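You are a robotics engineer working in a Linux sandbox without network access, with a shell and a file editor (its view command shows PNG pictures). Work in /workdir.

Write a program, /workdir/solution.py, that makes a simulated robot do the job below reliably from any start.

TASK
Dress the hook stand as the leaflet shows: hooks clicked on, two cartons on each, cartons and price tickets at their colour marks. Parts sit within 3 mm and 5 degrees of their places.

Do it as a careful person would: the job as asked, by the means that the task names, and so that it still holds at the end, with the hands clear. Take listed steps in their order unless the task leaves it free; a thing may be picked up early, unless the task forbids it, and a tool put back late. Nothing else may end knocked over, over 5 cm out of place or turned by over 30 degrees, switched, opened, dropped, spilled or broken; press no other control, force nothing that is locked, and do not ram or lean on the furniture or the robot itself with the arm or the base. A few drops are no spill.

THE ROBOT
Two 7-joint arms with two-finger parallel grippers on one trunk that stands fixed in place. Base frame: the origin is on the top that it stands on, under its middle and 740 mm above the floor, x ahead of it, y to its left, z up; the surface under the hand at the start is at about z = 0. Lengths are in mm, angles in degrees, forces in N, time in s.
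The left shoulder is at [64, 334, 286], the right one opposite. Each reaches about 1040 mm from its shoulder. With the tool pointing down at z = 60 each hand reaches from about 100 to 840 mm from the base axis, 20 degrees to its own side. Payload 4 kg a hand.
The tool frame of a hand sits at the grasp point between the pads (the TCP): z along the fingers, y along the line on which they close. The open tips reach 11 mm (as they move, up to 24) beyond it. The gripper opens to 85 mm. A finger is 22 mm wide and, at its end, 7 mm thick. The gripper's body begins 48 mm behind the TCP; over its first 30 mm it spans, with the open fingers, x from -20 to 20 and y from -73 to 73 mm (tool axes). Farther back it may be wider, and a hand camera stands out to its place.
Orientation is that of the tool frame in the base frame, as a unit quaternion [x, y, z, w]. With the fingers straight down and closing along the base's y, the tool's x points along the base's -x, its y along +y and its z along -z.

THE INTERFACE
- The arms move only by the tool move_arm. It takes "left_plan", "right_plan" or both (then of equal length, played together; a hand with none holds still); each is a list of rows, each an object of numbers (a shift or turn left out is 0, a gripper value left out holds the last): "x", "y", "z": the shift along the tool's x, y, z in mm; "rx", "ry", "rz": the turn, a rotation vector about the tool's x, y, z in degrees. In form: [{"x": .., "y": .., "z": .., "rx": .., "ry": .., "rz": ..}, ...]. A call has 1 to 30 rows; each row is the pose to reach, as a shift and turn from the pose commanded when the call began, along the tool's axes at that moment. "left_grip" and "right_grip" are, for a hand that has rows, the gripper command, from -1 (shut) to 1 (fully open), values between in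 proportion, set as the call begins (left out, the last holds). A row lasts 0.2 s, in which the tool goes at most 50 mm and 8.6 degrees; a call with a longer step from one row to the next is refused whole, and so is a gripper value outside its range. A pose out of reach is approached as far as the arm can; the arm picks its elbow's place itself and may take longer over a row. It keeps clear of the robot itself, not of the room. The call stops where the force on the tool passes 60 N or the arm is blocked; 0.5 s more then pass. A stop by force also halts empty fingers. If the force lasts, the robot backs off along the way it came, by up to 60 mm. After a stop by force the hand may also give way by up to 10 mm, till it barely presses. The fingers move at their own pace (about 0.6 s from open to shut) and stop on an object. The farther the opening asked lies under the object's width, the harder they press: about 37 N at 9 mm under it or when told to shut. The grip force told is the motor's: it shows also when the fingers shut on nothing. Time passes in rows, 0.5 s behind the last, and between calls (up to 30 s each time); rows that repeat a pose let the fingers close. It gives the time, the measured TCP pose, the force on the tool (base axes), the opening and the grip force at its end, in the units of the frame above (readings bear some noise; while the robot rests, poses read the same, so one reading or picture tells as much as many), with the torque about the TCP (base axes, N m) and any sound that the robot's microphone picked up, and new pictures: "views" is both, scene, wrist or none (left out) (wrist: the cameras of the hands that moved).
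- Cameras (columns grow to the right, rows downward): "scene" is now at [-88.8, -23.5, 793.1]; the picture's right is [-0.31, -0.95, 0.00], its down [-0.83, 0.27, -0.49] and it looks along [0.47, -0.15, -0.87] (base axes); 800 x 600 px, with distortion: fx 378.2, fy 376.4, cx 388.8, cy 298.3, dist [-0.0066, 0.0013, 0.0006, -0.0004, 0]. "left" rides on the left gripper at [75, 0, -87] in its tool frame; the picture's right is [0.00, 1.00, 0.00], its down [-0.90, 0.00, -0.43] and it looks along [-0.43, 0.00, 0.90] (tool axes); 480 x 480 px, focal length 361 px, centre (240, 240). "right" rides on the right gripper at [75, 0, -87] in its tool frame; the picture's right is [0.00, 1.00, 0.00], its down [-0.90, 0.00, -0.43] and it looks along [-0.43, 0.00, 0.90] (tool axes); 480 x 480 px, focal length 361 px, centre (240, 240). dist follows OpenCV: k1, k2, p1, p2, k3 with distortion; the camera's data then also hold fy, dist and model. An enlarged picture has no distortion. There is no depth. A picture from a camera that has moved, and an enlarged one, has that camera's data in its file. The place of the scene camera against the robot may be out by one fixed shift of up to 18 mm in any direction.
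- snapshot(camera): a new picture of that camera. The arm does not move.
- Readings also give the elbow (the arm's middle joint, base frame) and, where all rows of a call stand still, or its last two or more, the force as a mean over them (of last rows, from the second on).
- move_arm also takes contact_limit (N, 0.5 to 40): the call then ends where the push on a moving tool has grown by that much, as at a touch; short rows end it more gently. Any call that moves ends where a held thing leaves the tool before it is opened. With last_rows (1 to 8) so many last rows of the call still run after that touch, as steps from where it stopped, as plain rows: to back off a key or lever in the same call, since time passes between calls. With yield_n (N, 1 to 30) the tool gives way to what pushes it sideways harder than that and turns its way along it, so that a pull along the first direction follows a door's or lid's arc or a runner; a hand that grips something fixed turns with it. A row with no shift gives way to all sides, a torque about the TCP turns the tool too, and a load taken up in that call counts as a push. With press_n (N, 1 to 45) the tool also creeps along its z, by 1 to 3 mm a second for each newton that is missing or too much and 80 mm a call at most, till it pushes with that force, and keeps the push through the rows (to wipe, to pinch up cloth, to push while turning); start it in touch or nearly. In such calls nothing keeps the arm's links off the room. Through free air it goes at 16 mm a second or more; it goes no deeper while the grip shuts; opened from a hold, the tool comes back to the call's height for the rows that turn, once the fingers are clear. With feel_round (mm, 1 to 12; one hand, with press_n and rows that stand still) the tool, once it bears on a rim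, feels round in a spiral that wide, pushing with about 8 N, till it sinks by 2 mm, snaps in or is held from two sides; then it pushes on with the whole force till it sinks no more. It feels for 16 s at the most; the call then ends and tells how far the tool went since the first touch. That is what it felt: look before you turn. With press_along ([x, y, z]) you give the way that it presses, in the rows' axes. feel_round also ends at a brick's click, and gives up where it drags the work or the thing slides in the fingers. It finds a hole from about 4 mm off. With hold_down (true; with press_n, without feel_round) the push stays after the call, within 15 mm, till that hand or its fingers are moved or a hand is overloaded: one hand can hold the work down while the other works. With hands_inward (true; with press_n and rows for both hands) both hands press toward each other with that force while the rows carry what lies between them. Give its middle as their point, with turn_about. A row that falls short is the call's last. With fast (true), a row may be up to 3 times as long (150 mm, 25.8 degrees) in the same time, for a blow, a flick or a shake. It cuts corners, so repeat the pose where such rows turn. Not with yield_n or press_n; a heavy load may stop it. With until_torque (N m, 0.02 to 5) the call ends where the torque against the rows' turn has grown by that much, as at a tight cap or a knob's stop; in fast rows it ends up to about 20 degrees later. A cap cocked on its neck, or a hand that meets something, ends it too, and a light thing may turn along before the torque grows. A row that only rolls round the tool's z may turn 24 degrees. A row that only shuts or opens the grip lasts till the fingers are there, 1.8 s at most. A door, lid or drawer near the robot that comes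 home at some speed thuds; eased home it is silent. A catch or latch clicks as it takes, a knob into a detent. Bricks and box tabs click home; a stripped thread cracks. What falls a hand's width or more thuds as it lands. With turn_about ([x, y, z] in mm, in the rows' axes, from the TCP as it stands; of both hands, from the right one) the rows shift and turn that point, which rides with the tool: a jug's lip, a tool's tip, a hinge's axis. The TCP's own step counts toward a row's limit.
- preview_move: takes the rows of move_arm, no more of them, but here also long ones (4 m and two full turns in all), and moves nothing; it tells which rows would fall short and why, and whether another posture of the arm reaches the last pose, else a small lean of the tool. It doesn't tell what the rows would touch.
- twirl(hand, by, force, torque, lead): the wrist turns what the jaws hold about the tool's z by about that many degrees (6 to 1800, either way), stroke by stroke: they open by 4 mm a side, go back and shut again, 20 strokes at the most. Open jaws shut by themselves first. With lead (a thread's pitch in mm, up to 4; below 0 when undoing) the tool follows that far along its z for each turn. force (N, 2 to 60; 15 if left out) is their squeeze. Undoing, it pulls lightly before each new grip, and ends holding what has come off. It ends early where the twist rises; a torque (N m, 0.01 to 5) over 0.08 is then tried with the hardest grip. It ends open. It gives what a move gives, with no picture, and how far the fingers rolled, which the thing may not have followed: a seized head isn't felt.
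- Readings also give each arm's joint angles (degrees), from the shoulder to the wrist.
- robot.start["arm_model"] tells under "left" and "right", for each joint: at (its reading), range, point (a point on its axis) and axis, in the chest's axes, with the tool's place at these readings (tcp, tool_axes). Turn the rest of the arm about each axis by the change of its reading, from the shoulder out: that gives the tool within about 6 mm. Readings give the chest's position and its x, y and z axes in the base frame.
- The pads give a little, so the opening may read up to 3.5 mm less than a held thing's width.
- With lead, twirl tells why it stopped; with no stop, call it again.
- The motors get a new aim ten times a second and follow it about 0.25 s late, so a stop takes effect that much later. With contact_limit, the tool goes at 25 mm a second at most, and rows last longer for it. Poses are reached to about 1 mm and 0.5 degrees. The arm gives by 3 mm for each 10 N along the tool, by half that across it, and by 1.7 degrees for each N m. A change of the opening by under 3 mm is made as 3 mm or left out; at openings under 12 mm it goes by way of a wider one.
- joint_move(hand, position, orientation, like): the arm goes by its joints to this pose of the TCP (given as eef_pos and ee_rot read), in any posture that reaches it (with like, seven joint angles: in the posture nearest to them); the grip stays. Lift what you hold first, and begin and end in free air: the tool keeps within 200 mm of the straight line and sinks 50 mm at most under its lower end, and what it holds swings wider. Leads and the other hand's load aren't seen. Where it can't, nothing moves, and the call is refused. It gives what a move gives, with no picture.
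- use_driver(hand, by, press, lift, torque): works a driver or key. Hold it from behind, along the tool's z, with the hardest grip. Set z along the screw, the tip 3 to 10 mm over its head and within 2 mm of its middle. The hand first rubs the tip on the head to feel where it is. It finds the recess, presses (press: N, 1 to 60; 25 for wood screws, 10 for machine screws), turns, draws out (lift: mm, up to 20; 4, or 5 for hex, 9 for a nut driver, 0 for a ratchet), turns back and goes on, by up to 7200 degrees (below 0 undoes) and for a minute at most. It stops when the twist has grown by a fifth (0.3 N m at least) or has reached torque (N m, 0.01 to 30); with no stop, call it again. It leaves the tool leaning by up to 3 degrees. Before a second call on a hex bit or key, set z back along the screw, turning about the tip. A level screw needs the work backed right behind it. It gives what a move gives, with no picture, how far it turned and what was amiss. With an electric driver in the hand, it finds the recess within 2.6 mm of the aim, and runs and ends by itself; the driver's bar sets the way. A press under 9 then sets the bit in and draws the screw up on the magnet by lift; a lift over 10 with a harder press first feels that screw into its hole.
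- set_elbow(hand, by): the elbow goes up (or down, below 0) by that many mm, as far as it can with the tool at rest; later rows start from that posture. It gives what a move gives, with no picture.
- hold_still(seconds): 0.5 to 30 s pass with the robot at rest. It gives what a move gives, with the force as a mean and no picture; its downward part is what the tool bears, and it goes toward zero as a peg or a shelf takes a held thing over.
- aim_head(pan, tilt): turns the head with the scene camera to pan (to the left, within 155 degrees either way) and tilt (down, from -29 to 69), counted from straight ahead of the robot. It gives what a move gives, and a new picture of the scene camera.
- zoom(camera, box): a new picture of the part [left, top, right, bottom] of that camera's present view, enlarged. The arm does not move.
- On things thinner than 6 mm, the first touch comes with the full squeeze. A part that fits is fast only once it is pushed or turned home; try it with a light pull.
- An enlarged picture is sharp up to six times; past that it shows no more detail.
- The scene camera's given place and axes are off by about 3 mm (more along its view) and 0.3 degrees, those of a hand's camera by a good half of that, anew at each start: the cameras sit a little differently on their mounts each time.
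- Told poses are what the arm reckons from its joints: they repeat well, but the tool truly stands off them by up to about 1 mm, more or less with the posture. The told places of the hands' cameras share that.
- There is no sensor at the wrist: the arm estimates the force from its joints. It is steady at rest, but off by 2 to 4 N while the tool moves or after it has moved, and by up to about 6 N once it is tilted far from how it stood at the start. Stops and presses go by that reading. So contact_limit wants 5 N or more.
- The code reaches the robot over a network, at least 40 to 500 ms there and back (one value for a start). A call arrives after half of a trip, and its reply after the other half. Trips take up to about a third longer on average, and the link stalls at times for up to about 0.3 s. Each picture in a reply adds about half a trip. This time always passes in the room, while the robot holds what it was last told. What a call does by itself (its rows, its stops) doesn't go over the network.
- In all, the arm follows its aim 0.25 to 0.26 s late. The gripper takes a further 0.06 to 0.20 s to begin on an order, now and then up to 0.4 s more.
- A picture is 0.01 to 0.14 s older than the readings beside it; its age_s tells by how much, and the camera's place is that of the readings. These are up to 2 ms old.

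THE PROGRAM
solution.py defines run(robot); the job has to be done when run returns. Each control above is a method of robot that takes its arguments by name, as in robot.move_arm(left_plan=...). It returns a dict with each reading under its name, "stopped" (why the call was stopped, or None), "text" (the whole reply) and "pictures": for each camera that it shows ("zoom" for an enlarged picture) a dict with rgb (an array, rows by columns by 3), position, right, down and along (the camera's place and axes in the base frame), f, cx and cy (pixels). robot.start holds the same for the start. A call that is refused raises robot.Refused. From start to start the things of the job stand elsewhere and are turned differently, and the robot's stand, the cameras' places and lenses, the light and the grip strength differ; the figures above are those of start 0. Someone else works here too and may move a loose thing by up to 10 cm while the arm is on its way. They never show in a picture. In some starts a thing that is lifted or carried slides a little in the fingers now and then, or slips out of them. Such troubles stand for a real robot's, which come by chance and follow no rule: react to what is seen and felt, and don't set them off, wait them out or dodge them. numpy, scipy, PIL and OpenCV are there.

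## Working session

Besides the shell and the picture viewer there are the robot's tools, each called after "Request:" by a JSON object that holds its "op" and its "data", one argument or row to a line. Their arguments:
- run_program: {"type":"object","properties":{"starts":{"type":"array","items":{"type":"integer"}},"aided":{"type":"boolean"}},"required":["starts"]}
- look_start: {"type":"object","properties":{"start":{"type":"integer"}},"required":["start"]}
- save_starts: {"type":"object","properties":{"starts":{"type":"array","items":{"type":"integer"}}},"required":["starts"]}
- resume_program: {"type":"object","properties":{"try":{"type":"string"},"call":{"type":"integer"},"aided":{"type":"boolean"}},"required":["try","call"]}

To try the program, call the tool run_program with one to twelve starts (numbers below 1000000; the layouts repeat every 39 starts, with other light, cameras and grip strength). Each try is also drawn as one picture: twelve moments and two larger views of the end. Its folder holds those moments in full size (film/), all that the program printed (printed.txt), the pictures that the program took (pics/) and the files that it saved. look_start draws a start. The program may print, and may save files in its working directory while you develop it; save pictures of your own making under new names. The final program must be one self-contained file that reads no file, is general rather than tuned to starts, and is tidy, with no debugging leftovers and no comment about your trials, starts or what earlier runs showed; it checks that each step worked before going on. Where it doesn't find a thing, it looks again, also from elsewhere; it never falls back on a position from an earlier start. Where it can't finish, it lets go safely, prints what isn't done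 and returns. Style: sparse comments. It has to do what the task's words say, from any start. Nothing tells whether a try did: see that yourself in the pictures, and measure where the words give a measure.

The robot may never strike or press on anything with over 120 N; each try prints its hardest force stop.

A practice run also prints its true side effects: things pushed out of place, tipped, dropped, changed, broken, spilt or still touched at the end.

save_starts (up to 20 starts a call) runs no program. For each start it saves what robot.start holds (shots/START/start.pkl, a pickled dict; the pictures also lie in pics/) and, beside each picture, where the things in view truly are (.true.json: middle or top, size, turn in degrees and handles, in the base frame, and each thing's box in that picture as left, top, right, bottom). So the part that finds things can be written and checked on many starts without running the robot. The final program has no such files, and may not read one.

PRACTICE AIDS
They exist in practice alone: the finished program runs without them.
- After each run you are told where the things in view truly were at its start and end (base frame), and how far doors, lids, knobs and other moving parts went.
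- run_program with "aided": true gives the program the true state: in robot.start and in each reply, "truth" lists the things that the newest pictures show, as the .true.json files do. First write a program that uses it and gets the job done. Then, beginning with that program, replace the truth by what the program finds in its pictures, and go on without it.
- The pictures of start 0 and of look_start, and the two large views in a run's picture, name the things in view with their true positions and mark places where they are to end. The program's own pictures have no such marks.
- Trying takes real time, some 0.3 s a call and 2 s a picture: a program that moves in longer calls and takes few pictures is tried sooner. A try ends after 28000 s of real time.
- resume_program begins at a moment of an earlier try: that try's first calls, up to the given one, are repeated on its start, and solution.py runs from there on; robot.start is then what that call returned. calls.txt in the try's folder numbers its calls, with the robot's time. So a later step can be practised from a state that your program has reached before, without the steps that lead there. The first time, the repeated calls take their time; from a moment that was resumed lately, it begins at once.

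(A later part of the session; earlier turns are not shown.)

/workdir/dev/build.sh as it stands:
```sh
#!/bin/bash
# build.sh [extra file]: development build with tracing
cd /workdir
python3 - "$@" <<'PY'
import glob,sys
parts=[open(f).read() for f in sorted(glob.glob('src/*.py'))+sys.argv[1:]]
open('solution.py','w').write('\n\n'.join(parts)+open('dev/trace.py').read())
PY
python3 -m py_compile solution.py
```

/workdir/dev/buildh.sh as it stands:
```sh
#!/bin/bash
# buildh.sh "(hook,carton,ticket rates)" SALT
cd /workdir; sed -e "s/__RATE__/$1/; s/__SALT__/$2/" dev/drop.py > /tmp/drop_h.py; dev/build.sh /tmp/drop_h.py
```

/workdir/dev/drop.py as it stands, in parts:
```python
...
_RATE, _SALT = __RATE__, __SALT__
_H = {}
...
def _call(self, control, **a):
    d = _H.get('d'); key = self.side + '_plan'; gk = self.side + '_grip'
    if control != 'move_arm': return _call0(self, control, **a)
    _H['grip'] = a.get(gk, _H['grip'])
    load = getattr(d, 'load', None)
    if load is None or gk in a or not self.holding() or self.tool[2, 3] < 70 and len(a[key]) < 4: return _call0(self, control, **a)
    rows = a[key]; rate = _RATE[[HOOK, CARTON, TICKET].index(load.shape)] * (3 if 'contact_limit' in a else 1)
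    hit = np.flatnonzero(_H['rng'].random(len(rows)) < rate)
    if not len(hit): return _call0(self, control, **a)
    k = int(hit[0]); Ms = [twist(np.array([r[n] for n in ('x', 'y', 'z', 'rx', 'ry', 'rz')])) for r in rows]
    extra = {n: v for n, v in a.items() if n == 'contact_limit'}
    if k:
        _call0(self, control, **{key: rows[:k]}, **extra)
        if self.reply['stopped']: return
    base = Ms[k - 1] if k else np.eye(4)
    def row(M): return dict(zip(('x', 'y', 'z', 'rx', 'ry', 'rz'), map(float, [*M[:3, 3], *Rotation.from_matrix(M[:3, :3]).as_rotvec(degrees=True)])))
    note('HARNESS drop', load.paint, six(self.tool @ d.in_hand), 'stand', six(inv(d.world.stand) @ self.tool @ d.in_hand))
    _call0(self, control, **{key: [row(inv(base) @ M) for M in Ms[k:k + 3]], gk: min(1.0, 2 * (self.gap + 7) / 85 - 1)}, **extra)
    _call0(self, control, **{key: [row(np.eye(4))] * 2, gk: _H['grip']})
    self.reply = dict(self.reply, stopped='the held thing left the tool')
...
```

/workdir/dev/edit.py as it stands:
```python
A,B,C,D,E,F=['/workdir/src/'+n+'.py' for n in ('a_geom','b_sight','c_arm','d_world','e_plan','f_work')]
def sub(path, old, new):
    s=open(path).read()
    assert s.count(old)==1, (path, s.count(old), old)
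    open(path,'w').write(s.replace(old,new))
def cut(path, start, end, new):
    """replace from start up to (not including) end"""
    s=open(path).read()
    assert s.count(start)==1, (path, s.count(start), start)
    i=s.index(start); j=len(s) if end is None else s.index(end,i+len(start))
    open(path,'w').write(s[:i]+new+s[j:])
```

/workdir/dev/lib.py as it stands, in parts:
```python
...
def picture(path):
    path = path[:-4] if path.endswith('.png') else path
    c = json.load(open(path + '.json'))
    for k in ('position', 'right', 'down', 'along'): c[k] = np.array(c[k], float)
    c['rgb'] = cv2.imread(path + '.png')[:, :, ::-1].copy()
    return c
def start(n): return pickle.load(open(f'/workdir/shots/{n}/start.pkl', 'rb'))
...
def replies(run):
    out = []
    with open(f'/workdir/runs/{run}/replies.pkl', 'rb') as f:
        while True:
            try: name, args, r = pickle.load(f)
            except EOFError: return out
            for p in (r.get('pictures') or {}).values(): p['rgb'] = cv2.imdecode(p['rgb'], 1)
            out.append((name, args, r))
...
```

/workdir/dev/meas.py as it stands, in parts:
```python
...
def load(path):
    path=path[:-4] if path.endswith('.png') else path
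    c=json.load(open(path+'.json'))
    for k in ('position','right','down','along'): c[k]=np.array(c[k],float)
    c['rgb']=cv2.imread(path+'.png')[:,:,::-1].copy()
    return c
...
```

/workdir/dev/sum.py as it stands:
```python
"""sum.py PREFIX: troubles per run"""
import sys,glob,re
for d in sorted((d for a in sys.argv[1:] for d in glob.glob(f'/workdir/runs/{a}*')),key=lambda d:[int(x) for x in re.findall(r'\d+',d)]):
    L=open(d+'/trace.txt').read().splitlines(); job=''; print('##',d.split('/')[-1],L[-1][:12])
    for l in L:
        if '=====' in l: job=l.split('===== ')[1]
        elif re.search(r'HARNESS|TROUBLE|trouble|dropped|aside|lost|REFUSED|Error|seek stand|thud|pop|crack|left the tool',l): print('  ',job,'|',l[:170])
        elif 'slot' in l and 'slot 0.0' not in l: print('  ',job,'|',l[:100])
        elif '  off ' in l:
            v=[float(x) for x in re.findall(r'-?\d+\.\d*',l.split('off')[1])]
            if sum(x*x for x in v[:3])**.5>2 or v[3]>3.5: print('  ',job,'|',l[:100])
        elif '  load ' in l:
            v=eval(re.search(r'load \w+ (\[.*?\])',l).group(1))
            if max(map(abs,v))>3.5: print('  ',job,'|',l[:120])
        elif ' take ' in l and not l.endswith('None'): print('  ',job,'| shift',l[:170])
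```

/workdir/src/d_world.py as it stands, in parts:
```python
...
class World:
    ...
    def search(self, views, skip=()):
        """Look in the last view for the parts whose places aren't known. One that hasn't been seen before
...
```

```bash
cd /workdir; python3 - <<'E'
import sys; sys.path.insert(0,'dev')
from edit import *
P='/workdir/dev/drop.py'
sub(P,'''    if load is None or gk in a or''','''    if load is not _H.get('load'):
        _H['load'] = load; _H['due'] = self.reply['clock'] + _H['rng'].uniform(0.7, 6) if load is not None and _H['rng'].random() < _RATE[3] else 1e9
    if load is None or gk in a or''')
sub(P,'''    hit = np.flatnonzero(_H['rng'].random(len(rows)) < rate)
''','''    hit = np.flatnonzero((_H['rng'].random(len(rows)) < rate) | (self.reply['clock'] + 0.4 + 0.2 * np.arange(len(rows)) > _H['due']))
''')
sub(P,'''    k = int(hit[0]);''','''    _H['due'] = 1e9; k = int(hit[0]);''')
sub(P,'''>= 3:''','''>= 4:''')
sub('/workdir/dev/sum.py','''        elif ' take ' in l and not l.endswith('None'): print('  ',job,'| shift',l[:170])''','''        elif re.search(r'plan (shift|drag|unhang|press)|  bear|  drawn',l): print('  ',job,'|',l[:150])''')
sub('/workdir/dev/sum.py','''HARNESS|TROUBLE|trouble|dropped|aside|lost|REFUSED|Error|seek stand|thud|pop|crack|left the tool',l): print('  ',job,'|',l[:170])''','''HARNESS|TROUBLE|trouble|made out|aside|lost|REFUSED|Error|seek stand|pop|crack|stopped in row.*left the tool',l) and not re.search('(TROUBLE|trouble) (stopped in|the held thing left)',l): print('  ',job[:14],'|',re.sub(r'HARNESS drop (\\w+) \\[.*?\\] stand',r'DROP \\1',re.sub(r'stopped in row.*left the tool.*','NATURAL DROP',l))[:130])''')
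sub('/workdir/dev/sum.py',"""'slot 0.0' not in l""","""'slot -0.8' not in l""")
E
dev/buildh.sh "(0.001,0.001,0.001,0.25)" 2; rm -rf /tmp/src_020; cp -r src /tmp/src_020
```

```text
(no output)
```

Request:
{"op": "run_program", "data": {
  "starts": [2,3,4,16]
}}

```text
start 2: the program ran to its end; ended at 2058 s after 652 calls; force stops 1, the hardest at 84 N; side effects: hook stand was pushed out of place; picture: runs/020_start2/film.png
truly, at the start (base frame, mm): plaster carton middle [330.0, -603.0, 49.0], turned -37.0 degrees; plaster carton middle [234.0, 208.0, 49.0], turned -98.0 degrees; plaster ticket middle [3.0, -121.0, 27.0], turned 86.0 degrees; floss carton middle [348.0, 49.0, 49.0], turned 144.0 degrees; floss carton middle [244.0, -648.0, 49.0], turned 8.0 degrees; floss ticket middle [75.0, -127.0, 27.0], turned 86.0 degrees; bud carton middle [333.0, -772.0, 49.0], turned -91.0 degrees; bud carton middle [308.0, 107.0, 49.0], turned -13.0 degrees; bud ticket middle [-33.0, -118.0, 27.0], turned 86.0 degrees; hair tie carton middle [312.0, 297.0, 49.0], turned 173.0 degrees; hair tie carton middle [274.0, -535.0, 49.0], turned 15.0 degrees; hair tie ticket middle [39.0, -124.0, 27.0], turned 86.0 degrees; loop hook middle [384.0, -532.0, 11.0], turned 102.0 degrees; loop hook middle [142.0, -595.0, 11.0], turned 88.0 degrees; loop hook middle [256.0, -15.0, 11.0], turned 89.0 degrees; hook stand middle [255.0, -250.0, 90.0], turned 90.0 degrees
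truly, at the end (base frame, mm): plaster carton middle [234.0, 208.0, 49.0], turned -98.0 degrees; plaster ticket middle [234.0, -448.0, 31.0], turned -101.0 degrees; floss carton middle [160.0, -348.0, 116.0], turned 79.0 degrees; floss carton middle [188.0, -352.0, 119.0], turned 79.0 degrees; floss ticket middle [250.0, -364.0, 31.0], turned -100.0 degrees; bud carton middle [176.0, -263.0, 116.0], turned -100.0 degrees; bud carton middle [204.0, -268.0, 119.0], turned -101.0 degrees; bud ticket middle [266.0, -279.0, 31.0], turned -100.0 degrees; hair tie carton middle [220.0, -183.0, 119.0], turned -101.0 degrees; hair tie carton middle [192.0, -178.0, 116.0], turned 80.0 degrees; hair tie ticket middle [281.0, -195.0, 31.0], turned -101.0 degrees; loop hook middle [203.0, -181.0, 165.0], turned 79.0 degrees; loop hook middle [188.0, -265.0, 165.0], turned 80.0 degrees; loop hook middle [172.0, -349.0, 165.0], turned 79.0 degrees; hook stand middle [191.0, -309.0, 90.0], turned 79.0 degrees
The stand is dressed.
calls 652 clock 2058.2 cpu 378

start 3: the program ran to its end; ended at 2147 s after 734 calls; force stops 0; side effects: ticket floss on the floor; hung buds on the floor; picture: runs/020_start3/film.png
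truly, at the start (base frame, mm): plaster carton middle [429.0, -609.0, 49.0], turned 21.0 degrees; plaster carton middle [237.0, 52.0, 49.0], turned -66.0 degrees; plaster ticket middle [153.0, -140.0, 27.0], turned 77.0 degrees; floss carton middle [481.0, 64.0, 49.0], turned -101.0 degrees; floss carton middle [293.0, -656.0, 49.0], turned -164.0 degrees; floss ticket middle [223.0, -156.0, 27.0], turned 77.0 degrees; bud carton middle [417.0, -731.0, 49.0], turned 11.0 degrees; bud carton middle [299.0, 73.0, 49.0], turned 110.0 degrees; bud ticket middle [118.0, -131.0, 27.0], turned 77.0 degrees; hair tie carton middle [457.0, 181.0, 49.0], turned -19.0 degrees; hair tie carton middle [351.0, -578.0, 49.0], turned 91.0 degrees; hair tie ticket middle [188.0, -148.0, 27.0], turned 77.0 degrees; loop hook middle [466.0, -547.0, 11.0], turned 104.0 degrees; loop hook middle [273.0, -548.0, 11.0], turned 73.0 degrees; loop hook middle [372.0, -37.0, 11.0], turned 61.0 degrees; hook stand middle [355.0, -300.0, 90.0], turned 90.0 degrees
truly, at the end (base frame, mm): plaster carton middle [351.0, -434.0, 116.0], turned 94.0 degrees; plaster carton middle [331.0, -772.0, 27.0], turned -81.0 degrees; plaster ticket middle [441.0, -428.0, 31.0], turned 94.0 degrees; floss carton middle [345.0, -348.0, 116.0], turned 94.0 degrees; floss carton middle [373.0, -346.0, 119.0], turned -86.0 degrees; bud carton middle [762.0, -697.0, -729.0], turned 73.0 degrees; bud carton middle [338.0, -262.0, 117.0], turned -86.0 degrees; bud ticket middle [429.0, -255.0, 31.0], turned 94.0 degrees; hair tie carton middle [372.0, -170.0, 118.0], turned 97.0 degrees; hair tie carton middle [302.0, 19.0, 49.0], turned 94.0 degrees; hair tie ticket middle [423.0, -171.0, 31.0], turned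 94.0 degrees; loop hook middle [350.0, -261.0, 166.0], turned 94.0 degrees; loop hook middle [356.0, -347.0, 165.0], turned 94.0 degrees; loop hook middle [344.0, -175.0, 164.0], turned 94.0 degrees; loop hook middle [363.0, -433.0, 165.0], turned 94.0 degrees; hook stand middle [364.0, -303.0, 90.0], turned 94.0 degrees
The stand is dressed.
calls 734 clock 2146.8 cpu 280

start 4: the program ran to its end; ended at 3462 s after 947 calls; force stops 0; side effects: ticket plasters on the floor; hung ties on the floor; picture: runs/020_start4/film.png
truly, at the start (base frame, mm): plaster carton middle [319.0, -648.0, 49.0], turned 146.0 degrees; plaster carton middle [197.0, 223.0, 49.0], turned 122.0 degrees; plaster ticket middle [-6.0, -115.0, 27.0], turned 71.0 degrees; floss carton middle [307.0, 90.0, 49.0], turned 104.0 degrees; floss carton middle [200.0, -774.0, 49.0], turned -134.0 degrees; floss ticket middle [62.0, -138.0, 27.0], turned 71.0 degrees; bud carton middle [308.0, -788.0, 49.0], turned 139.0 degrees; bud carton middle [141.0, 15.0, 49.0], turned 19.0 degrees; bud ticket middle [-40.0, -103.0, 27.0], turned 71.0 degrees; hair tie carton middle [274.0, 267.0, 49.0], turned 40.0 degrees; hair tie carton middle [212.0, -575.0, 49.0], turned -148.0 degrees; hair tie ticket middle [28.0, -126.0, 27.0], turned 71.0 degrees; loop hook middle [334.0, -531.0, 11.0], turned 73.0 degrees; loop hook middle [94.0, -519.0, 11.0], turned 81.0 degrees; loop hook middle [37.0, -602.0, 11.0], turned 114.0 degrees; loop hook middle [274.0, 1.0, 11.0], turned 93.0 degrees
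truly, at the end (base frame, mm): plaster carton middle [183.0, -379.0, 117.0], turned 90.0 degrees; plaster carton middle [339.0, -158.0, 27.0], turned 160.0 degrees; floss carton middle [182.0, -293.0, 116.0], turned 90.0 degrees; floss carton middle [210.0, -293.0, 119.0], turned -90.0 degrees; floss ticket middle [273.0, -293.0, 31.0], turned -90.0 degrees; bud carton middle [182.0, -206.0, 116.0], turned 90.0 degrees; bud carton middle [141.0, 15.0, 49.0], turned 19.0 degrees; bud ticket middle [32.0, -69.0, 2.0], turned -20.0 degrees; hair tie carton middle [182.0, -120.0, 116.0], turned -90.0 degrees; hair tie ticket middle [25.0, -125.0, 27.0], turned 71.0 degrees; loop hook middle [194.0, -207.0, 165.0], turned 89.0 degrees; loop hook middle [194.0, -293.0, 165.0], turned 90.0 degrees; loop hook middle [194.0, -120.0, 165.0], turned 91.0 degrees; loop hook middle [194.0, -379.0, 165.0], turned 91.0 degrees; ticket holder middle [11.0, -121.0, 8.0], turned 71.0 degrees
The stand is dressed.
calls 945 clock 3462.1 cpu 602

start 16: the program ran to its end; ended at 323 s after 196 calls; force stops 0; side effects: loop hook is still touched; picture: runs/020_start16/film.png
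truly, at the start (base frame, mm): plaster carton middle [384.0, -493.0, 49.0], turned -166.0 degrees; plaster carton middle [116.0, 232.0, 49.0], turned -80.0 degrees; plaster ticket middle [118.0, 83.0, 27.0], turned 110.0 degrees; floss carton middle [294.0, 225.0, 49.0], turned 55.0 degrees; floss carton middle [342.0, -629.0, 49.0], turned 31.0 degrees; floss ticket middle [186.0, 108.0, 27.0], turned 110.0 degrees; bud carton middle [410.0, -558.0, 49.0], turned -91.0 degrees; bud carton middle [255.0, 120.0, 49.0], turned 87.0 degrees; bud ticket middle [85.0, 71.0, 27.0], turned 110.0 degrees; hair tie carton middle [386.0, 264.0, 49.0], turned -41.0 degrees; hair tie carton middle [245.0, -532.0, 49.0], turned -19.0 degrees; hair tie ticket middle [152.0, 96.0, 27.0], turned 110.0 degrees; loop hook middle [369.0, -435.0, 11.0], turned 90.0 degrees; loop hook middle [258.0, -461.0, 11.0], turned 91.0 degrees; loop hook middle [86.0, -482.0, 11.0], turned 126.0 degrees; loop hook middle [347.0, 99.0, 11.0], turned 125.0 degrees
truly, at the end (base frame, mm): plaster carton middle [384.0, -493.0, 49.0], turned -166.0 degrees; plaster carton middle [116.0, 232.0, 49.0], turned -80.0 degrees; plaster ticket middle [118.0, 83.0, 27.0], turned 110.0 degrees; floss carton middle [294.0, 225.0, 49.0], turned 55.0 degrees; floss carton middle [342.0, -629.0, 49.0], turned 31.0 degrees; floss ticket middle [186.0, 108.0, 27.0], turned 110.0 degrees; bud carton middle [410.0, -558.0, 49.0], turned -91.0 degrees; bud carton middle [255.0, 120.0, 49.0], turned 87.0 degrees; bud ticket middle [85.0, 71.0, 27.0], turned 110.0 degrees; hair tie carton middle [386.0, 264.0, 49.0], turned -41.0 degrees; hair tie carton middle [245.0, -532.0, 49.0], turned -19.0 degrees; hair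 tie ticket middle [152.0, 96.0, 27.0], turned 110.0 degrees; loop hook middle [369.0, -435.0, 11.0], turned 90.0 degrees; loop hook middle [258.0, -461.0, 11.0], turned 91.0 degrees; loop hook middle [86.0, -482.0, 11.0], turned 126.0 degrees; loop hook middle [445.0, -309.0, 395.0], turned 126.0 degrees
Stopped: there is nowhere to set the part down.
Not done: hook at the red mark, hook at the green mark, hook at the blue mark, hook at the yellow mark, back red carton, back green carton, back blue carton, back yellow carton, front red carton, front green carton, front blue carton, front yellow carton, red ticket, green ticket, blue ticket, yellow ticket.
calls 136 clock 322.6 cpu 33
```

```bash
cd /workdir; python3 dev/sum.py 020_start2 020_start16 | cut -c1-160 | head -90
```

```text
## 020_start2 [652 2058.2]
   hook at the re | [ 20   93.0] DROP metal [140.2, -289.1, 103.8, 12.2, 5.0, -0.0]
   hook at the re | [ 35  136.8]   made out 284 metal [361.1, -538.6, 0.1, 15.3, 5.1, 0.5]
   hook at the re | [ 40  149.6] DROP metal [156.7, -287.4, 102.8, 15.2, 4.4, -0.1]
   hook at the gr | [ 58  215.7]   made out 284 metal [370.7, -547.5, 15.5, 21.6, 3.7, 91.8]
   hook at the gr | [ 65  232.6] DROP metal [-76.8, -293.4, 229.8, -3.8, 1.6, -0.8]
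   hook at the gr | [ 72  250.1]   made out 284 metal [81.4, -395.9, -0.2, -37.5, 4.7, -0.8]
   hook at the blue mark | [ 86  278.9] plan shift metal [121.2, -523.2, 0.2, 26.3, 5.0, 0.5] 2.0 [-90.0, 12.0, 180.0] (36.3, 2) [149.2, -780.0, 0.6, 0.0, 5.0, 
   hook at the bl | [103  315.4] DROP metal [-56.4, -529.8, 132.7, -0.4, 4.7, -0.1]
   hook at the bl | [111  335.6]   made out 284 metal [181.2, -781.1, -0.2, -0.2, 5.0, -0.3]
   hook at the yellow mark | [125  366.8] plan shift metal [370.7, -547.5, 15.5, 21.6, 3.7, 91.8] -11.9 [-90.0, 84.0, -0.0] (24.3, 2) [157.1, -758.3, 15.5, -25.
   hook at the ye | [130  380.4] DROP metal [168.5, -295.8, 28.9, 21.7, 3.7, 90.3]
   hook at the ye | [143  419.3]   made out 284 metal [374.4, -549.6, 15.2, 18.9, 4.3, 90.3]
   hook at the yellow mark | [143  419.3] plan shift metal [374.4, -549.6, 15.2, 18.9, 4.3, 90.3] -8.0 [-90.0, 80.0, -0.0] (36.3, 2) [157.1, -758.3, 15.5, -25.0
   hook at the ye | [150  440.2] DROP metal [-46.5, -507.7, 146.2, -24.8, 3.7, 89.7]
   hook at the red mark | [194  611.0] plan drag metal [81.6, -395.7, -0.2, -38.1, 4.3, -0.6] -46.8 [-5.9, 40.8, -178.5] (6.0, 2) [96.5, -420.7, -0.2, -38.1, 4.
   hook at the re | [215  692.9]   lost metal [81.6, -395.7, -0.2, -38.1, 4.3, -0.6] [  0.06 128.     0.02]
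   hook at the re | [221  724.6] TROUBLE the part can't be found
   hook at the ye | [264  905.0]   made out 284 metal [27.7, -940.5, 6.1, -141.7, -89.4, -30.7]
   hook at the yellow mark | [264  905.0] plan shift metal [27.7, -940.5, 6.1, -141.7, -89.4, -30.7] 2.0 [0.0, 41.0, 180.0] (42, 2) [120.2, -716.4, 0.6, -50.0, 
   hook at the yellow mark | [270  925.4]   load False [-8.1, -0.1, 4.4, 0.3, 5.0, 0.0] [ 0.73 59.    0.4 ] 78
   hook at the ye | [270  925.4] TROUBLE the part can't be made out in the hand
   hook at the ye | [312 1083.2] seek stand [140.6, -300.7, -0.0, -10.6, 0.1, -0.0] [  0.83 775.     0.95]
   hook at the ye | [312 1083.2] trouble the stand has been moved
   hook at the re | [364 1306.0] TROUBLE the part can't be found
   hook at the re | [386 1398.7] HARNESS skip hook at the red mark
   hook at the re | [386 1398.7] TROUBLE the part can't be found
   back green car | [393 1412.5]   ! NATURAL DROP
   back green car | [398 1427.6]   made out 372 green [245.3, -569.9, -0.5, 86.7, -0.1, -0.0]
   back green car | [404 1442.8] DROP green [108.8, -115.2, 199.6, -45.7, -0.6, -0.0]
   back green car | [433 1511.9]   made out 372 green [205.0, -402.4, 22.8, -49.1, -89.7, 24.8]
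   back green carton | [433 1511.9] plan shift green [205.0, -402.4, 22.8, -49.1, -89.7, 24.8] -9.6 [180.0, 56.0, -0.0] (76, 4) [304.2, -708.2, 11.0, -10.5, -90
   back green carton | [446 1544.6] plan shift green [347.2, 47.8, -0.7, 53.6, 0.1, 0.1] 2.0 [0.0, 0.0, 180.0] (76, 2) [340.0, -20.0, 0.0, -10.5, 0.0, 0.0]
   front green carton | [473 1605.8] plan shift green [305.5, -707.8, 10.2, -8.2, -89.8, -2.2] 2.0 [-180.0, -52.0, -180.0] (76, 2) [260.0, -700.0, 0.0, -10.5, 0
   front green ca | [478 1624.2] DROP green [237.0, -370.6, 23.1, 25.6, -89.5, -25.4]
   front green ca | [486 1645.7]   made out 372 green [304.3, -709.0, 10.3, 56.9, -89.2, -66.9]
   front green carton | [486 1645.7] plan shift green [304.3, -709.0, 10.3, 56.9, -89.2, -66.9] 2.0 [-180.0, -52.0, -180.0] (76, 2) [260.0, -700.0, 0.0, -10.5, 
   front green ca | [492 1668.0]   ! NATURAL DROP
   front yellow carton | [512 1716.2]   load False [-3.9, -0.1, -7.4, -0.0, 3.2, -0.2] [  0.97 111.     1.  ] 1
   front green ca | [523 1746.7]   made out 372 green [259.2, -699.5, -0.6, -10.9, -0.1, -0.0]
   red ticket | [547 1814.0] trouble the part has slid
   red ticket | [551 1821.2]   load False [0.3, -0.1, -3.8, -0.2, 0.1, -0.4] [ 0.99 78.    0.79] 1
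   red ticket | [555 1828.3]   slot -1.6 8.1 [-1.1  0.3 -0.1]
   red ticket | [557 1830.7]   slot 0.0 8.0 [-2.   1.2  1.2]
   red ticket | [559 1833.0]   slot -2.4 8.3 [-0.1  0.6 -1.7]
   red ticket | [561 1835.4]   slot 0.8 8.2 [ 0.3  1.1 -0.8]
   red ticket | [562 1836.2] trouble the ticket caught on its slot
   green ticket | [583 1885.7]   slot -1.6 8.2 [0.1 1.7 0.4]
   green ticket | [585 1888.8]   slot 0.0 -0.4 [-0.7 -0.9  1.6]
   yellow ticket | [613 1960.0] DROP yellow [-18.1, 67.6, 229.3, 83.8, -4.2, 0.2]
   yellow ticket | [627 1993.5]   made out 176 yellow [59.1, -229.9, 1.2, -108.4, -88.3, 162.8]
   yellow ticket | [627 1993.5] plan shift yellow [59.1, -229.9, 1.2, -108.4, -88.3, 162.8] -18.8 [125.0, -0.0, -90.0] (60, 2) [275.5, 9.0, 1.5, -35.5, -90.0, 0
## 020_start16 [135  320.6]
    | [  4   23.9] seek stand [209.2, -203.7, -0.7, 0.1, -0.1, -0.1] [   0.88 1174.      0.95]
    | [ 13   67.3]   made out 284 metal [218.2, -462.5, 1.0, 1.1, 4.8, -0.2]
   hook at the re | [ 37  161.3] REFUSED joint_move it found no way there; nothing moved
   hook at the re | [ 38  163.3] REFUSED joint_move it found no way there; nothing moved
   hook at the re | [ 39  165.2] REFUSED joint_move it found no way there; nothing moved
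   hook at the re | [ 40  167.0] REFUSED joint_move it found no way there; nothing moved
   hook at the re | [ 41  169.0] trouble the right arm can't change its posture
   hook at the re | [ 44  176.8] REFUSED joint_move it found no way there; nothing moved
   hook at the re | [ 45  178.4] REFUSED joint_move it found no way there; nothing moved
   hook at the re | [ 46  180.0] REFUSED joint_move it found no way there; nothing moved
   hook at the re | [ 47  181.6] REFUSED joint_move it found no way there; nothing moved
   hook at the re | [ 48  183.2] trouble the right arm can't change its posture
   hook at the re | [ 50  186.3] REFUSED joint_move it found no way there; nothing moved
   hook at the re | [ 51  187.8] REFUSED joint_move it found no way there; nothing moved
   hook at the re | [ 52  189.4] REFUSED joint_move it found no way there; nothing moved
   hook at the re | [ 53  191.0] REFUSED joint_move it found no way there; nothing moved
   hook at the re | [ 54  192.6] trouble the right arm can't change its posture
   hook at the re | [ 57  197.3] REFUSED joint_move it found no way there; nothing moved
   hook at the re | [ 58  199.0] REFUSED joint_move it found no way there; nothing moved
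   hook at the re | [ 59  200.6] REFUSED joint_move it found no way there; nothing moved
   hook at the re | [ 60  202.2] REFUSED joint_move it found no way there; nothing moved
   hook at the re | [ 61  203.8] aside the right arm can't change its posture
   hook at the re | [ 64  208.5] REFUSED joint_move it found no way there; nothing moved
   hook at the re | [ 65  210.1] REFUSED joint_move it found no way there; nothing moved
   hook at the re | [ 66  211.7] REFUSED joint_move it found no way there; nothing moved
   hook at the re | [ 67  213.3] REFUSED joint_move it found no way there; nothing moved
   hook at the re | [ 68  214.9] aside the right arm can't change its posture
   hook at the re | [ 70  217.9] REFUSED joint_move it found no way there; nothing moved
   hook at the re | [ 71  219.5] REFUSED joint_move it found no way there; nothing moved
   hook at the re | [ 72  221.1] REFUSED joint_move it found no way there; nothing moved
   hook at the re | [ 73  222.7] REFUSED joint_move it found no way there; nothing moved
   hook at the re | [ 74  224.3] aside the right arm can't change its posture
   hook at the re | [ 77  229.0] REFUSED joint_move it found no way there; nothing moved
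   hook at the re | [ 78  230.6] REFUSED joint_move it found no way there; nothing moved
   hook at the re | [ 79  232.2] REFUSED joint_move it found no way there; nothing moved
   hook at the re | [ 80  233.8] REFUSED joint_move it found no way there; nothing moved
   hook at the re | [ 81  235.3] aside the right arm can't change its posture
```

```bash
cd /workdir; awk -F'[][ ]+' '$2<=44' runs/020_start16/trace.txt | grep "travel\|plan\|=====\|sweep\|study" | cut -c1-190; cat > /tmp/j.py <<'E'
import sys; sys.path.insert(0,'/workdir/dev')
from lib import *
L=replies(sys.argv[1]); t=0; a,b=int(sys.argv[2]),int(sys.argv[3])
for name,args,r in L[1:]:
    t+='refused' not in r
    if a<=t<=b:
        if 'refused' in r: print(t,name,'refused',np.round(args.get('position',0)),np.round(args.get('like',0))); continue
        print(t,name,len(args.get('right_plan',[])),np.round(r['right_eef_pos']),np.round(r['right_joint angles']),np.round(r['right_elbow']),np.round(r['right_force']),(r['stopped'] or '')[:60])
E
python3 /tmp/j.py 020_start16 26 44; python3 -c "
import pickle;s=pickle.load(open('shots/16/start.pkl','rb'));print(s['arm_model']['right']['range'])"
```

```text
[  2   17.6] travel 1 [344.7, -317.4, 331.1, -64.7, 4.6, 179.9] [0.5 0.1] [ 28.  -3.  29. 105.  -3.  80. -63.] sag 14
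[  3   20.8] travel 1 [421.5, -196.6, 331.6, -0.1, 4.3, 179.6] [0.5 0.4] [ 35.  14.  21.  87.  -6.  85. -14.] sag 22
[  4   23.9] travel 1 [344.2, -76.0, 332.5, 65.2, 4.3, 180.0] [1.2 0.1] [45. 13.  3. 87.  1. 84. 23.] sag 2
[  5   31.0] travel 1 [336.7, -324.6, 330.8, -64.8, 4.8, -180.0] [1.1 0.3] [ 22.  -4.  24. 106.  -3.  80. -62.] sag 15
[  6   34.2] travel 1 [412.3, -202.9, 330.9, -0.1, 4.4, 179.6] [0.8 0.4] [ 33.  12.  18.  89.  -5.  84. -15.] sag 17
[  7   37.4] travel 1 [334.8, -82.2, 332.0, 65.2, 4.3, -179.9] [0.9 0.1] [44. 12.  1. 89.  1. 84. 22.] sag 6
[  8   44.7] travel 1 [270.3, -386.1, 224.7, 59.9, 4.3, 180.0] [0.7 0.1] [ 18.  -6.  25. 129.   8.  59.  62.] sag 26
[  8   44.7] study metal [ 234. -457.   24.] 2006
[  9   50.6] travel 1 [387.1, -544.9, 159.4, -30.1, 34.7, 179.7] [1.6 0.3] [-10.  51.  43.  78. -20.  96.  24.] sag 119
[ 10   52.8] study metal [ 233. -462.   19.] 808
[ 11   58.6] travel 1 [144.5, -615.6, 154.2, -120.0, 34.5, 180.0] [2.4 0. ] [-61.  38.  44. 107. -33.  84.   2.] sag 124
[ 12   61.2] study metal [ 236. -463.   17.] 680
[ 13   67.3] travel 1 [232.7, -471.2, 238.5, -120.2, -15.4, 180.0] [1.3 0.2] [ -38.   -5.  -18.  127.   16.   61. -108.] sag 9
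[ 13   67.3] study metal [ 238. -465.   14.] 666
[ 15   81.3] travel 1 [312.9, 74.1, 239.8, -149.7, -15.4, 179.9] [2.5 0.3] [ 24.  56. -75.  68.  40.  99. 121.] sag 209
[ 17   89.4] travel 1 [120.7, 47.8, 241.1, -149.9, -15.3, -179.8] [1.4 0.3] [ 62.  23. -15.  93.  -5.  75. 136.] sag 35
[ 17   89.4] study metal [104.  40.   2.] 11
[ 19  102.6] travel 1 [448.0, -599.7, 214.9, -150.2, -45.9, 179.9] [1.3 0.4] [ 14.  67.  79.  68. -19.  96. -97.] sag 219
[ 21  110.8] travel 1 [6.8, -675.6, 215.4, -179.9, -45.6, 179.4] [0.3 0.5] [ -36.   28.   39.  115.   30.   61. -125.] sag 90
[ 22  112.5] study metal [ -82. -710.   14.] 462
[ 24  118.7] travel 1 [-148.9, -826.6, 190.9, -119.8, 19.3, -179.9] [1.2 0.2] [-118.   52.  -11.   49.    5.   98.  -10.] sag 29
[ 26  128.9] travel 1 [287.5, 92.5, 197.4, -90.1, 19.5, -180.0] [1.5 0. ] [-78. -58. -82. 106. -76.  90. -84.] sag 338
[ 28  136.3] travel 1 [395.4, 158.0, 196.1, -89.9, 19.5, 179.9] [1. 0.] [-117.  -36. -151.   84.  -39.   56. -111.] sag 81
[ 29  138.0] ===== hook at the red mark
[ 29  138.0] plan fit metal [315.0, 75.8, 0.4, 34.0, 4.8, 0.2] 24.0 [0.0, 20.0, 180.0] (52, 2) None
[ 30  144.6] travel 1 [324.6, 81.2, 136.9, 34.4, 24.7, -179.9] [1.2 0.3] [-116.  -54. -149.   63.  -27.   94.    0.] sag 87
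26 move_arm 16 [288.  94. 197.] [-78. -58. -82. 106. -76.  90. -84.] [-25.  20. 504.] [-2.  2.  2.] 
27 set_elbow 0 [288.  93. 197.] [-118.  -20. -165.  107.  -28.   41. -120.] [ 114. -190.  679.] [1. 1. 0.] 
28 move_arm 4 [396. 159. 196.] [-117.  -36. -151.   84.  -39.   56. -111.] [157. -97. 623.] [-0.  0.  1.] 
29 set_elbow 0 [396. 159. 196.] [-121.  -35. -158.   84.  -34.   54. -115.] [ 169. -111.  629.] [-1.  0.  0.] 
30 move_arm 18 [325.  82. 137.] [-116.  -54. -149.   63.  -27.   94.    0.] [194. -16. 532.] [-0. -2.  1.] 
31 set_elbow 0 [325.  83. 137.] [-124.  -51. -168.   64.  -14.   90.   -9.] [230. -48. 548.] [-1. -0.  0.] 
32 move_arm 4 [322.  80.  42.] [-116.  -61. -150.   68.  -29.   84.    3.] [207.   9. 489.] [-1.  1.  0.] 
33 move_arm 1 [323.  81.  42.] [-116.  -61. -150.   68.  -29.   84.    3.] [207.   8. 489.] [-0. -0.  1.] 
34 move_arm 1 [322.  80.  57.] [-116.  -60. -150.   68.  -29.   85.    3.] [203.   5. 497.] [-0. -0. -2.] 
35 move_arm 5 [323.  80. 175.] [-116.  -51. -148.   61.  -26.   99.   -0.] [188. -25. 546.] [-0. -1.  0.] 
36 set_elbow 0 [323.  80. 175.] [-124.  -49. -166.   62.  -15.   95.   -8.] [221. -56. 562.] [-0. -1. -0.] 
37 move_arm 6 [322.  80. 327.] [-128.  -44. -175.   42.  -10.  117.  -16.] [226. -89. 589.] [-1. -0.  0.] 
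37 joint_move refused [ 420. -330.  420.] [ 0.  6.  0. 79.  0. 95. -0.]
38 move_arm 3 [346. -23. 257.] [-123.  -38. -150.   71.  -16.  100.    7.] [ 186. -103.  617.] [-0. -0. -0.] 
38 joint_move refused [ 420. -330.  420.] [ 0.  6.  0. 79.  0. 95. -0.]
39 move_arm 3 [ 364. -100.  204.] [-128.  -36. -148.   85.  -14.   88.   17.] [ 200. -120.  623.] [-2.  1.  0.] 
39 joint_move refused [ 420. -330.  420.] [ 0.  6.  0. 79.  0. 95. -0.]
40 move_arm 2 [ 378. -158.  164.] [-133.  -37. -147.   92.  -13.   79.   24.] [ 223. -130.  619.] [-1. -0.  1.] 
40 joint_move refused [ 420. -330.  420.] [ 0.  6.  0. 79.  0. 95. -0.]
41 move_arm 2 [ 388. -201.  134.] [-138.  -39. -147.   96.  -13.   73.   30.] [ 245. -138.  612.] [ 0. -0. -1.] 
42 hold_still 0 [ 388. -200.  134.] [-138.  -39. -147.   96.  -13.   73.   30.] [ 245. -138.  612.] [ 0. -0. -1.] 
43 set_elbow 0 [ 388. -200.  134.] [-151.  -36. -168.   97.   -2.   71.   19.] [ 265. -194.  627.] [-0. -0. -1.] 
44 move_arm 7 [ 387. -201.  418.] [-156.  -22. -175.   63.    4.  117.   17.] [ 196. -249.  676.] [-1. -1. -0.] 
44 joint_move refused [ 420. -330.  420.] [ 0.  6.  0. 79.  0. 95. -0.]
[[-175.0, 175.0], [-126.0, 126.0], [-175.0, 175.0], [2.0, 145.0], [-175.0, 175.0], [-117.0, 117.0], [-175.0, 175.0]]
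```

```bash
cd /workdir; awk -F'[][ ]+' '$2>=264 && $2<=313' runs/020_start2/trace.txt | grep -v "try \|study" | cut -c1-175 | head -40; python3 /tmp/j.py 020_start2 270 290;  awk -F'[][ ]+' '$2>=192 && $2<=200' runs/020_start2/trace.txt | grep -v "try \|study" | cut -c1-175
```

```text
[264  905.0] travel 1 [128.5, -779.1, 156.5, 59.9, 34.3, -179.9] [0.9 0.2] [-51.  23.  15. 124.  60.  26.  70.] sag 27
[264  905.0]   made out 284 metal [27.7, -940.5, 6.1, -141.7, -89.4, -30.7]
[264  905.0] plan shift metal [27.7, -940.5, 6.1, -141.7, -89.4, -30.7] 2.0 [0.0, 41.0, 180.0] (42, 2) [120.2, -716.4, 0.6, -50.0, 5.0, 0.0]
[265  914.6] travel 1 [56.0, -938.3, 137.7, -172.4, -48.2, 179.6] [1.6 0.3] [-44.  69.  62.  66.  -8.  67. -90.] sag 177
[266  917.0]   part [27.7, -941.0, 6.0, -35.1, -89.7, -136.8] [ 1.   44.    0.77] 0.9
[268  922.6]   gap 20.0 42.6 [0.7 0.4]
[270  925.4]   load False [-8.1, -0.1, 4.4, 0.3, 5.0, 0.0] [ 0.73 59.    0.4 ] 78
[270  925.4] TROUBLE the part can't be made out in the hand
[272  932.8] travel 1 [158.9, -764.0, 157.2, -49.9, 45.9, -179.4] [1.8 0.4] [-75.  61. -16.  54.  23. 112.  10.] sag 46
[272  932.8]   load False [0.9, 0.3, 1.7, 0.0, 0.5, -0.2] [ 0.93 28.    0.49] 78
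[277  941.5] ===== hook at the yellow mark
[278  945.0] travel 1 [427.4, -880.6, 241.7, -60.2, -15.6, 179.8] [1.4 0.3] [-66.  42. -22.  62.  19.  64. -15.] sag 56
[279  949.6] travel 1 [541.0, -619.5, 152.5, -119.8, -65.6, -180.0] [1.5 0.2] [   1.   63.   11.   65.   48.   88. -131.] sag 26
[280  954.6] travel 1 [287.4, -710.1, 154.0, 179.8, 34.5, 179.8] [1.5 0.2] [-90.  28. -11. 115. -47.  41. -62.] sag 33
[282  965.6] travel 1 [376.8, -577.0, 147.7, 120.2, 34.4, -179.9] [1.5 0.1] [-56.  22. -41. 138.  97.  36.  51.] sag 91
[284  974.4] travel 1 [361.2, -733.1, 207.9, 0.3, -45.6, 179.7] [0.4 0.1] [-112.   38.  -50.  108.  -28.   32.   96.] sag 153
[286  980.2] travel 1 [173.9, -690.1, 215.8, -0.1, -45.8, 180.0] [1.6 0.2] [-113.   24.   -8.  115.  -46.   64.  135.] sag 25
[287  983.9] travel 1 [237.7, -515.9, 241.6, 0.1, -15.4, -179.7] [0.8 0.4] [-88.  -8. -21. 129. -21.  55.  78.] sag 21
[288  988.3] travel 1 [377.1, -420.4, 145.6, 30.1, 34.3, 179.9] [0.8 0.1] [-22.  42. -35.  98.  33.  84.   3.] sag 113
[291  996.0] travel 1 [215.5, -648.1, 156.7, -90.3, 34.5, 179.8] [1.9 0.2] [-60.  41.  20.  89. -19.  87.  -4.] sag 52
[292 1001.1] travel 1 [148.0, -510.5, 224.6, -150.1, 4.6, -179.8] [1.  0.3] [-47. -10.  21. 132.  -1.  58. -82.] sag 34
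[293 1008.1] travel 1 [330.7, -539.0, 194.8, -29.7, 19.7, 180.0] [2.1 0.3] [-33.  26.   4.  98.   1.  75.   7.] sag 3
[294 1013.4] travel 1 [267.4, -385.2, 196.3, -30.0, 19.2, 179.9] [0.8 0.2] [-21.  11.  -1. 121.  -3.  67.  -9.] sag 7
[295 1017.2] travel 1 [299.6, -197.4, 156.9, 29.7, 34.4, -179.9] [0.7 0.3] [ 14.  36. -23. 102.   9.  80. -12.] sag 72
[297 1023.0] travel 1 [107.3, -151.4, 224.0, 120.3, 4.5, -179.8] [1.8 0.3] [ 36. -10. -36. 130.  -3.  61.  50.] sag 47
[298 1028.0] travel 1 [185.2, -158.1, 217.3, 59.8, 4.2, 180.0] [0.7 0.2] [ 22.  -2. -31. 127.  -1.  59.   8.] sag 6
[299 1033.2] travel 1 [226.2, -231.0, 217.6, 0.2, 4.9, 179.9] [0.2 0.5] [  6.  -5. -19. 130.  -4.  60. -23.] sag 10
[300 1041.8] travel 1 [137.2, -753.8, 371.3, -146.7, 4.7, 180.0] [2.8 0.5] [-56.  19.  39.  75. -16.  93. -52.] sag 57
[300 1041.8] sweep [ 280. -660.   20.] 15
[302 1051.5] travel 1 [120.2, -69.8, 279.3, 151.2, -55.5, 180.0] [3.  0.2] [  6.  17. -25. 123. -40.  78. 142.] sag 47
[302 1051.5] sweep [-40.  20.  20.] 15
[303 1055.0] travel 1 [247.0, 308.8, 328.6, 123.9, -35.4, 179.8] [0.8 0.1] [ 52.  39. -17.  59. -22.  66.  66.] sag 43
[303 1055.0] sweep [200. 380.  20.] 15
[304 1057.5] travel 1 [301.8, 145.3, 241.0, 120.0, -15.4, -179.8] [0.7 0.2] [ 49.  29.  -9.  82. -10.  62.  68.] sag 27
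[304 1057.5] plan fit metal [118.1, -716.4, 0.7, -49.3, 5.1, -0.1] 24.0 [0.0, 20.0, 180.0] (52, 2) None
[305 1064.5] travel 1 [124.7, -724.8, 136.5, -49.8, 25.2, 179.7] [1.6 0.3] [-46.  47.  48.  90. -17.  77.  46.] sag 140
[306 1066.5]   part [117.6, -715.9, 0.7, -49.2, 5.1, -0.1] [  0.81 108.     0.74] 0.7
[308 1072.9]   gap 30.0 42.6 [0.2 0.2]
[310 1075.6]   load False [-0.7, -0.0, -2.2, 0.1, 1.6, -0.0] [  1.   136.     0.81] 1
[311 1080.7] travel 1 [211.4, -121.2, 245.1, -0.2, 18.4, -179.9] [0.6 0.1] [ 12.  10. -32. 113.  -8.  72. -41.] sag 38
270 move_arm 5 [  57. -937.  197.] [ -58.   54.   22.   64.   32.   75. -110.] [ 236. -623.  531.] [-2.  0. -2.] 
271 hold_still 0 [  57. -937.  196.] [ -58.   54.   22.   64.   32.   75. -110.] [ 236. -623.  531.] [-2.  0. -2.] 
272 move_arm 20 [ 159. -762.  157.] [-75.  61. -16.  54.  23. 112.  10.] [ 151. -685.  493.] [-1. -4. -0.] 
273 move_arm 8 [ 157. -760.   39.] [-75.  70. -16.  57.  24. 101.   7.] [ 160. -712.  432.] [-0.  1.  0.] 
274 move_arm 1 [ 157. -760.   24.] [-74.  71. -15.  56.  24. 100.   7.] [ 161. -715.  422.] [-2. -2.  2.] 
275 move_arm 1 [ 157. -760.   24.] [-74.  72. -15.  56.  24. 100.   7.] [ 161. -715.  421.] [-1. -2.  1.] 
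276 move_arm 4 [ 158. -760.   59.] [-75.  68. -16.  57.  24. 102.   7.] [ 156. -708.  445.] [-2. -1. -2.] 
277 move_arm 4 [ 159. -762.  158.] [-74.  61. -16.  54.  23. 113.  10.] [ 154. -684.  493.] [-2. -3. -1.] 
278 move_arm 9 [ 428. -880.  242.] [-66.  42. -22.  62.  19.  64. -15.] [ 169. -588.  600.] [-1.  0. -0.] 
279 move_arm 14 [ 541. -619.  153.] [   1.   63.   11.   65.   48.   88. -131.] [ 436. -331.  474.] [ 2. -0.  2.] 
280 move_arm 17 [ 288. -709.  154.] [-90.  28. -11. 115. -47.  41. -62.] [  53. -526.  658.] [-0. -1.  2.] 
281 move_arm 21 [ 278. -618.  183.] [-88.   9. -34. 128.   3.  27.  29.] [  56. -394.  702.] [ 0. -2.  1.] 
282 move_arm 20 [ 378. -576.  148.] [-56.  22. -41. 138.  97.  36.  51.] [ 141. -461.  678.] [-0. -1.  1.] 
283 set_elbow 0 [ 378. -576.  148.] [-47.  19. -30. 138.  98.  31.  50.] [ 148. -435.  684.] [ 0. -1.  0.] 
284 move_arm 19 [ 362. -732.  208.] [-112.   38.  -50.  108.  -28.   32.   96.] [ -43. -566.  618.] [ 1. -2.  0.] 
285 set_elbow 0 [ 362. -732.  208.] [-91.  30. -17. 109. -55.  46. 118.] [  51. -535.  653.] [-0. -2.  1.] 
286 move_arm 6 [ 175. -689.  216.] [-113.   24.   -8.  115.  -46.   64.  135.] [ -13. -486.  670.] [-2. -2.  2.] 
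287 move_arm 8 [ 238. -515.  241.] [-88.  -8. -21. 129. -21.  55.  78.] [  52. -269.  702.] [-1. -1.  2.] 
288 move_arm 12 [ 377. -420.  145.] [-22.  42. -35.  98.  33.  84.   3.] [ 313. -442.  603.] [-1.  0.  1.] 
289 set_elbow 0 [ 377. -420.  146.] [-15.  38. -22.  99.  27.  80.  10.] [ 310. -401.  617.] [-1.  0. -1.] 
290 set_elbow 0 [ 377. -420.  145.] [ -7.  37. -10.  99.  22.  77.  16.] [ 308. -367.  624.] [ 0. -0. -2.] 
[192  604.0] sweep [300. 280.  20.] 15
[193  606.6] travel 1 [511.2, 129.9, 216.3, 120.2, -45.3, 179.7] [2.1 0.3] [ 16.  54. -24.  59. -28.  71.  99.] sag 65
[194  611.0] travel 1 [324.6, 263.4, 192.0, -179.8, 19.3, -179.9] [0.8 0.1] [ 70.  49. -10.  57.  28.  72.  96.] sag 31
[194  611.0] plan drag metal [81.6, -395.7, -0.2, -38.1, 4.3, -0.6] -46.8 [-5.9, 40.8, -178.5] (6.0, 2) [96.5, -420.7, -0.2, -38.1, 4.3, -0.6]
[196  621.1] travel 1 [125.6, -392.1, 196.7, -2.0, 36.6, -171.9] [69.4 39. ] [ 12.  14.  43. 133.   2.  72.  28.] sag 56
[197  622.9]   ! stopped in row 6 (right hand): the force on the tool passed its limit at 84 N (the readings are from after the stop); the commanded pose is now the me []
[197  622.9] TROUBLE stopped in row 6 (right hand): the force on the tool passed its limit at 84 N (the readings are from after the stop); the commanded pose is now the measur
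[198  624.6] ===== hook at the red mark
[200  635.2] travel 2 [-175.8, -118.7, 406.7, 137.1, -15.6, -179.3] [9.7 1.1] [ 58. -22. -48.  99. -25.  83.  31.] sag 162
```

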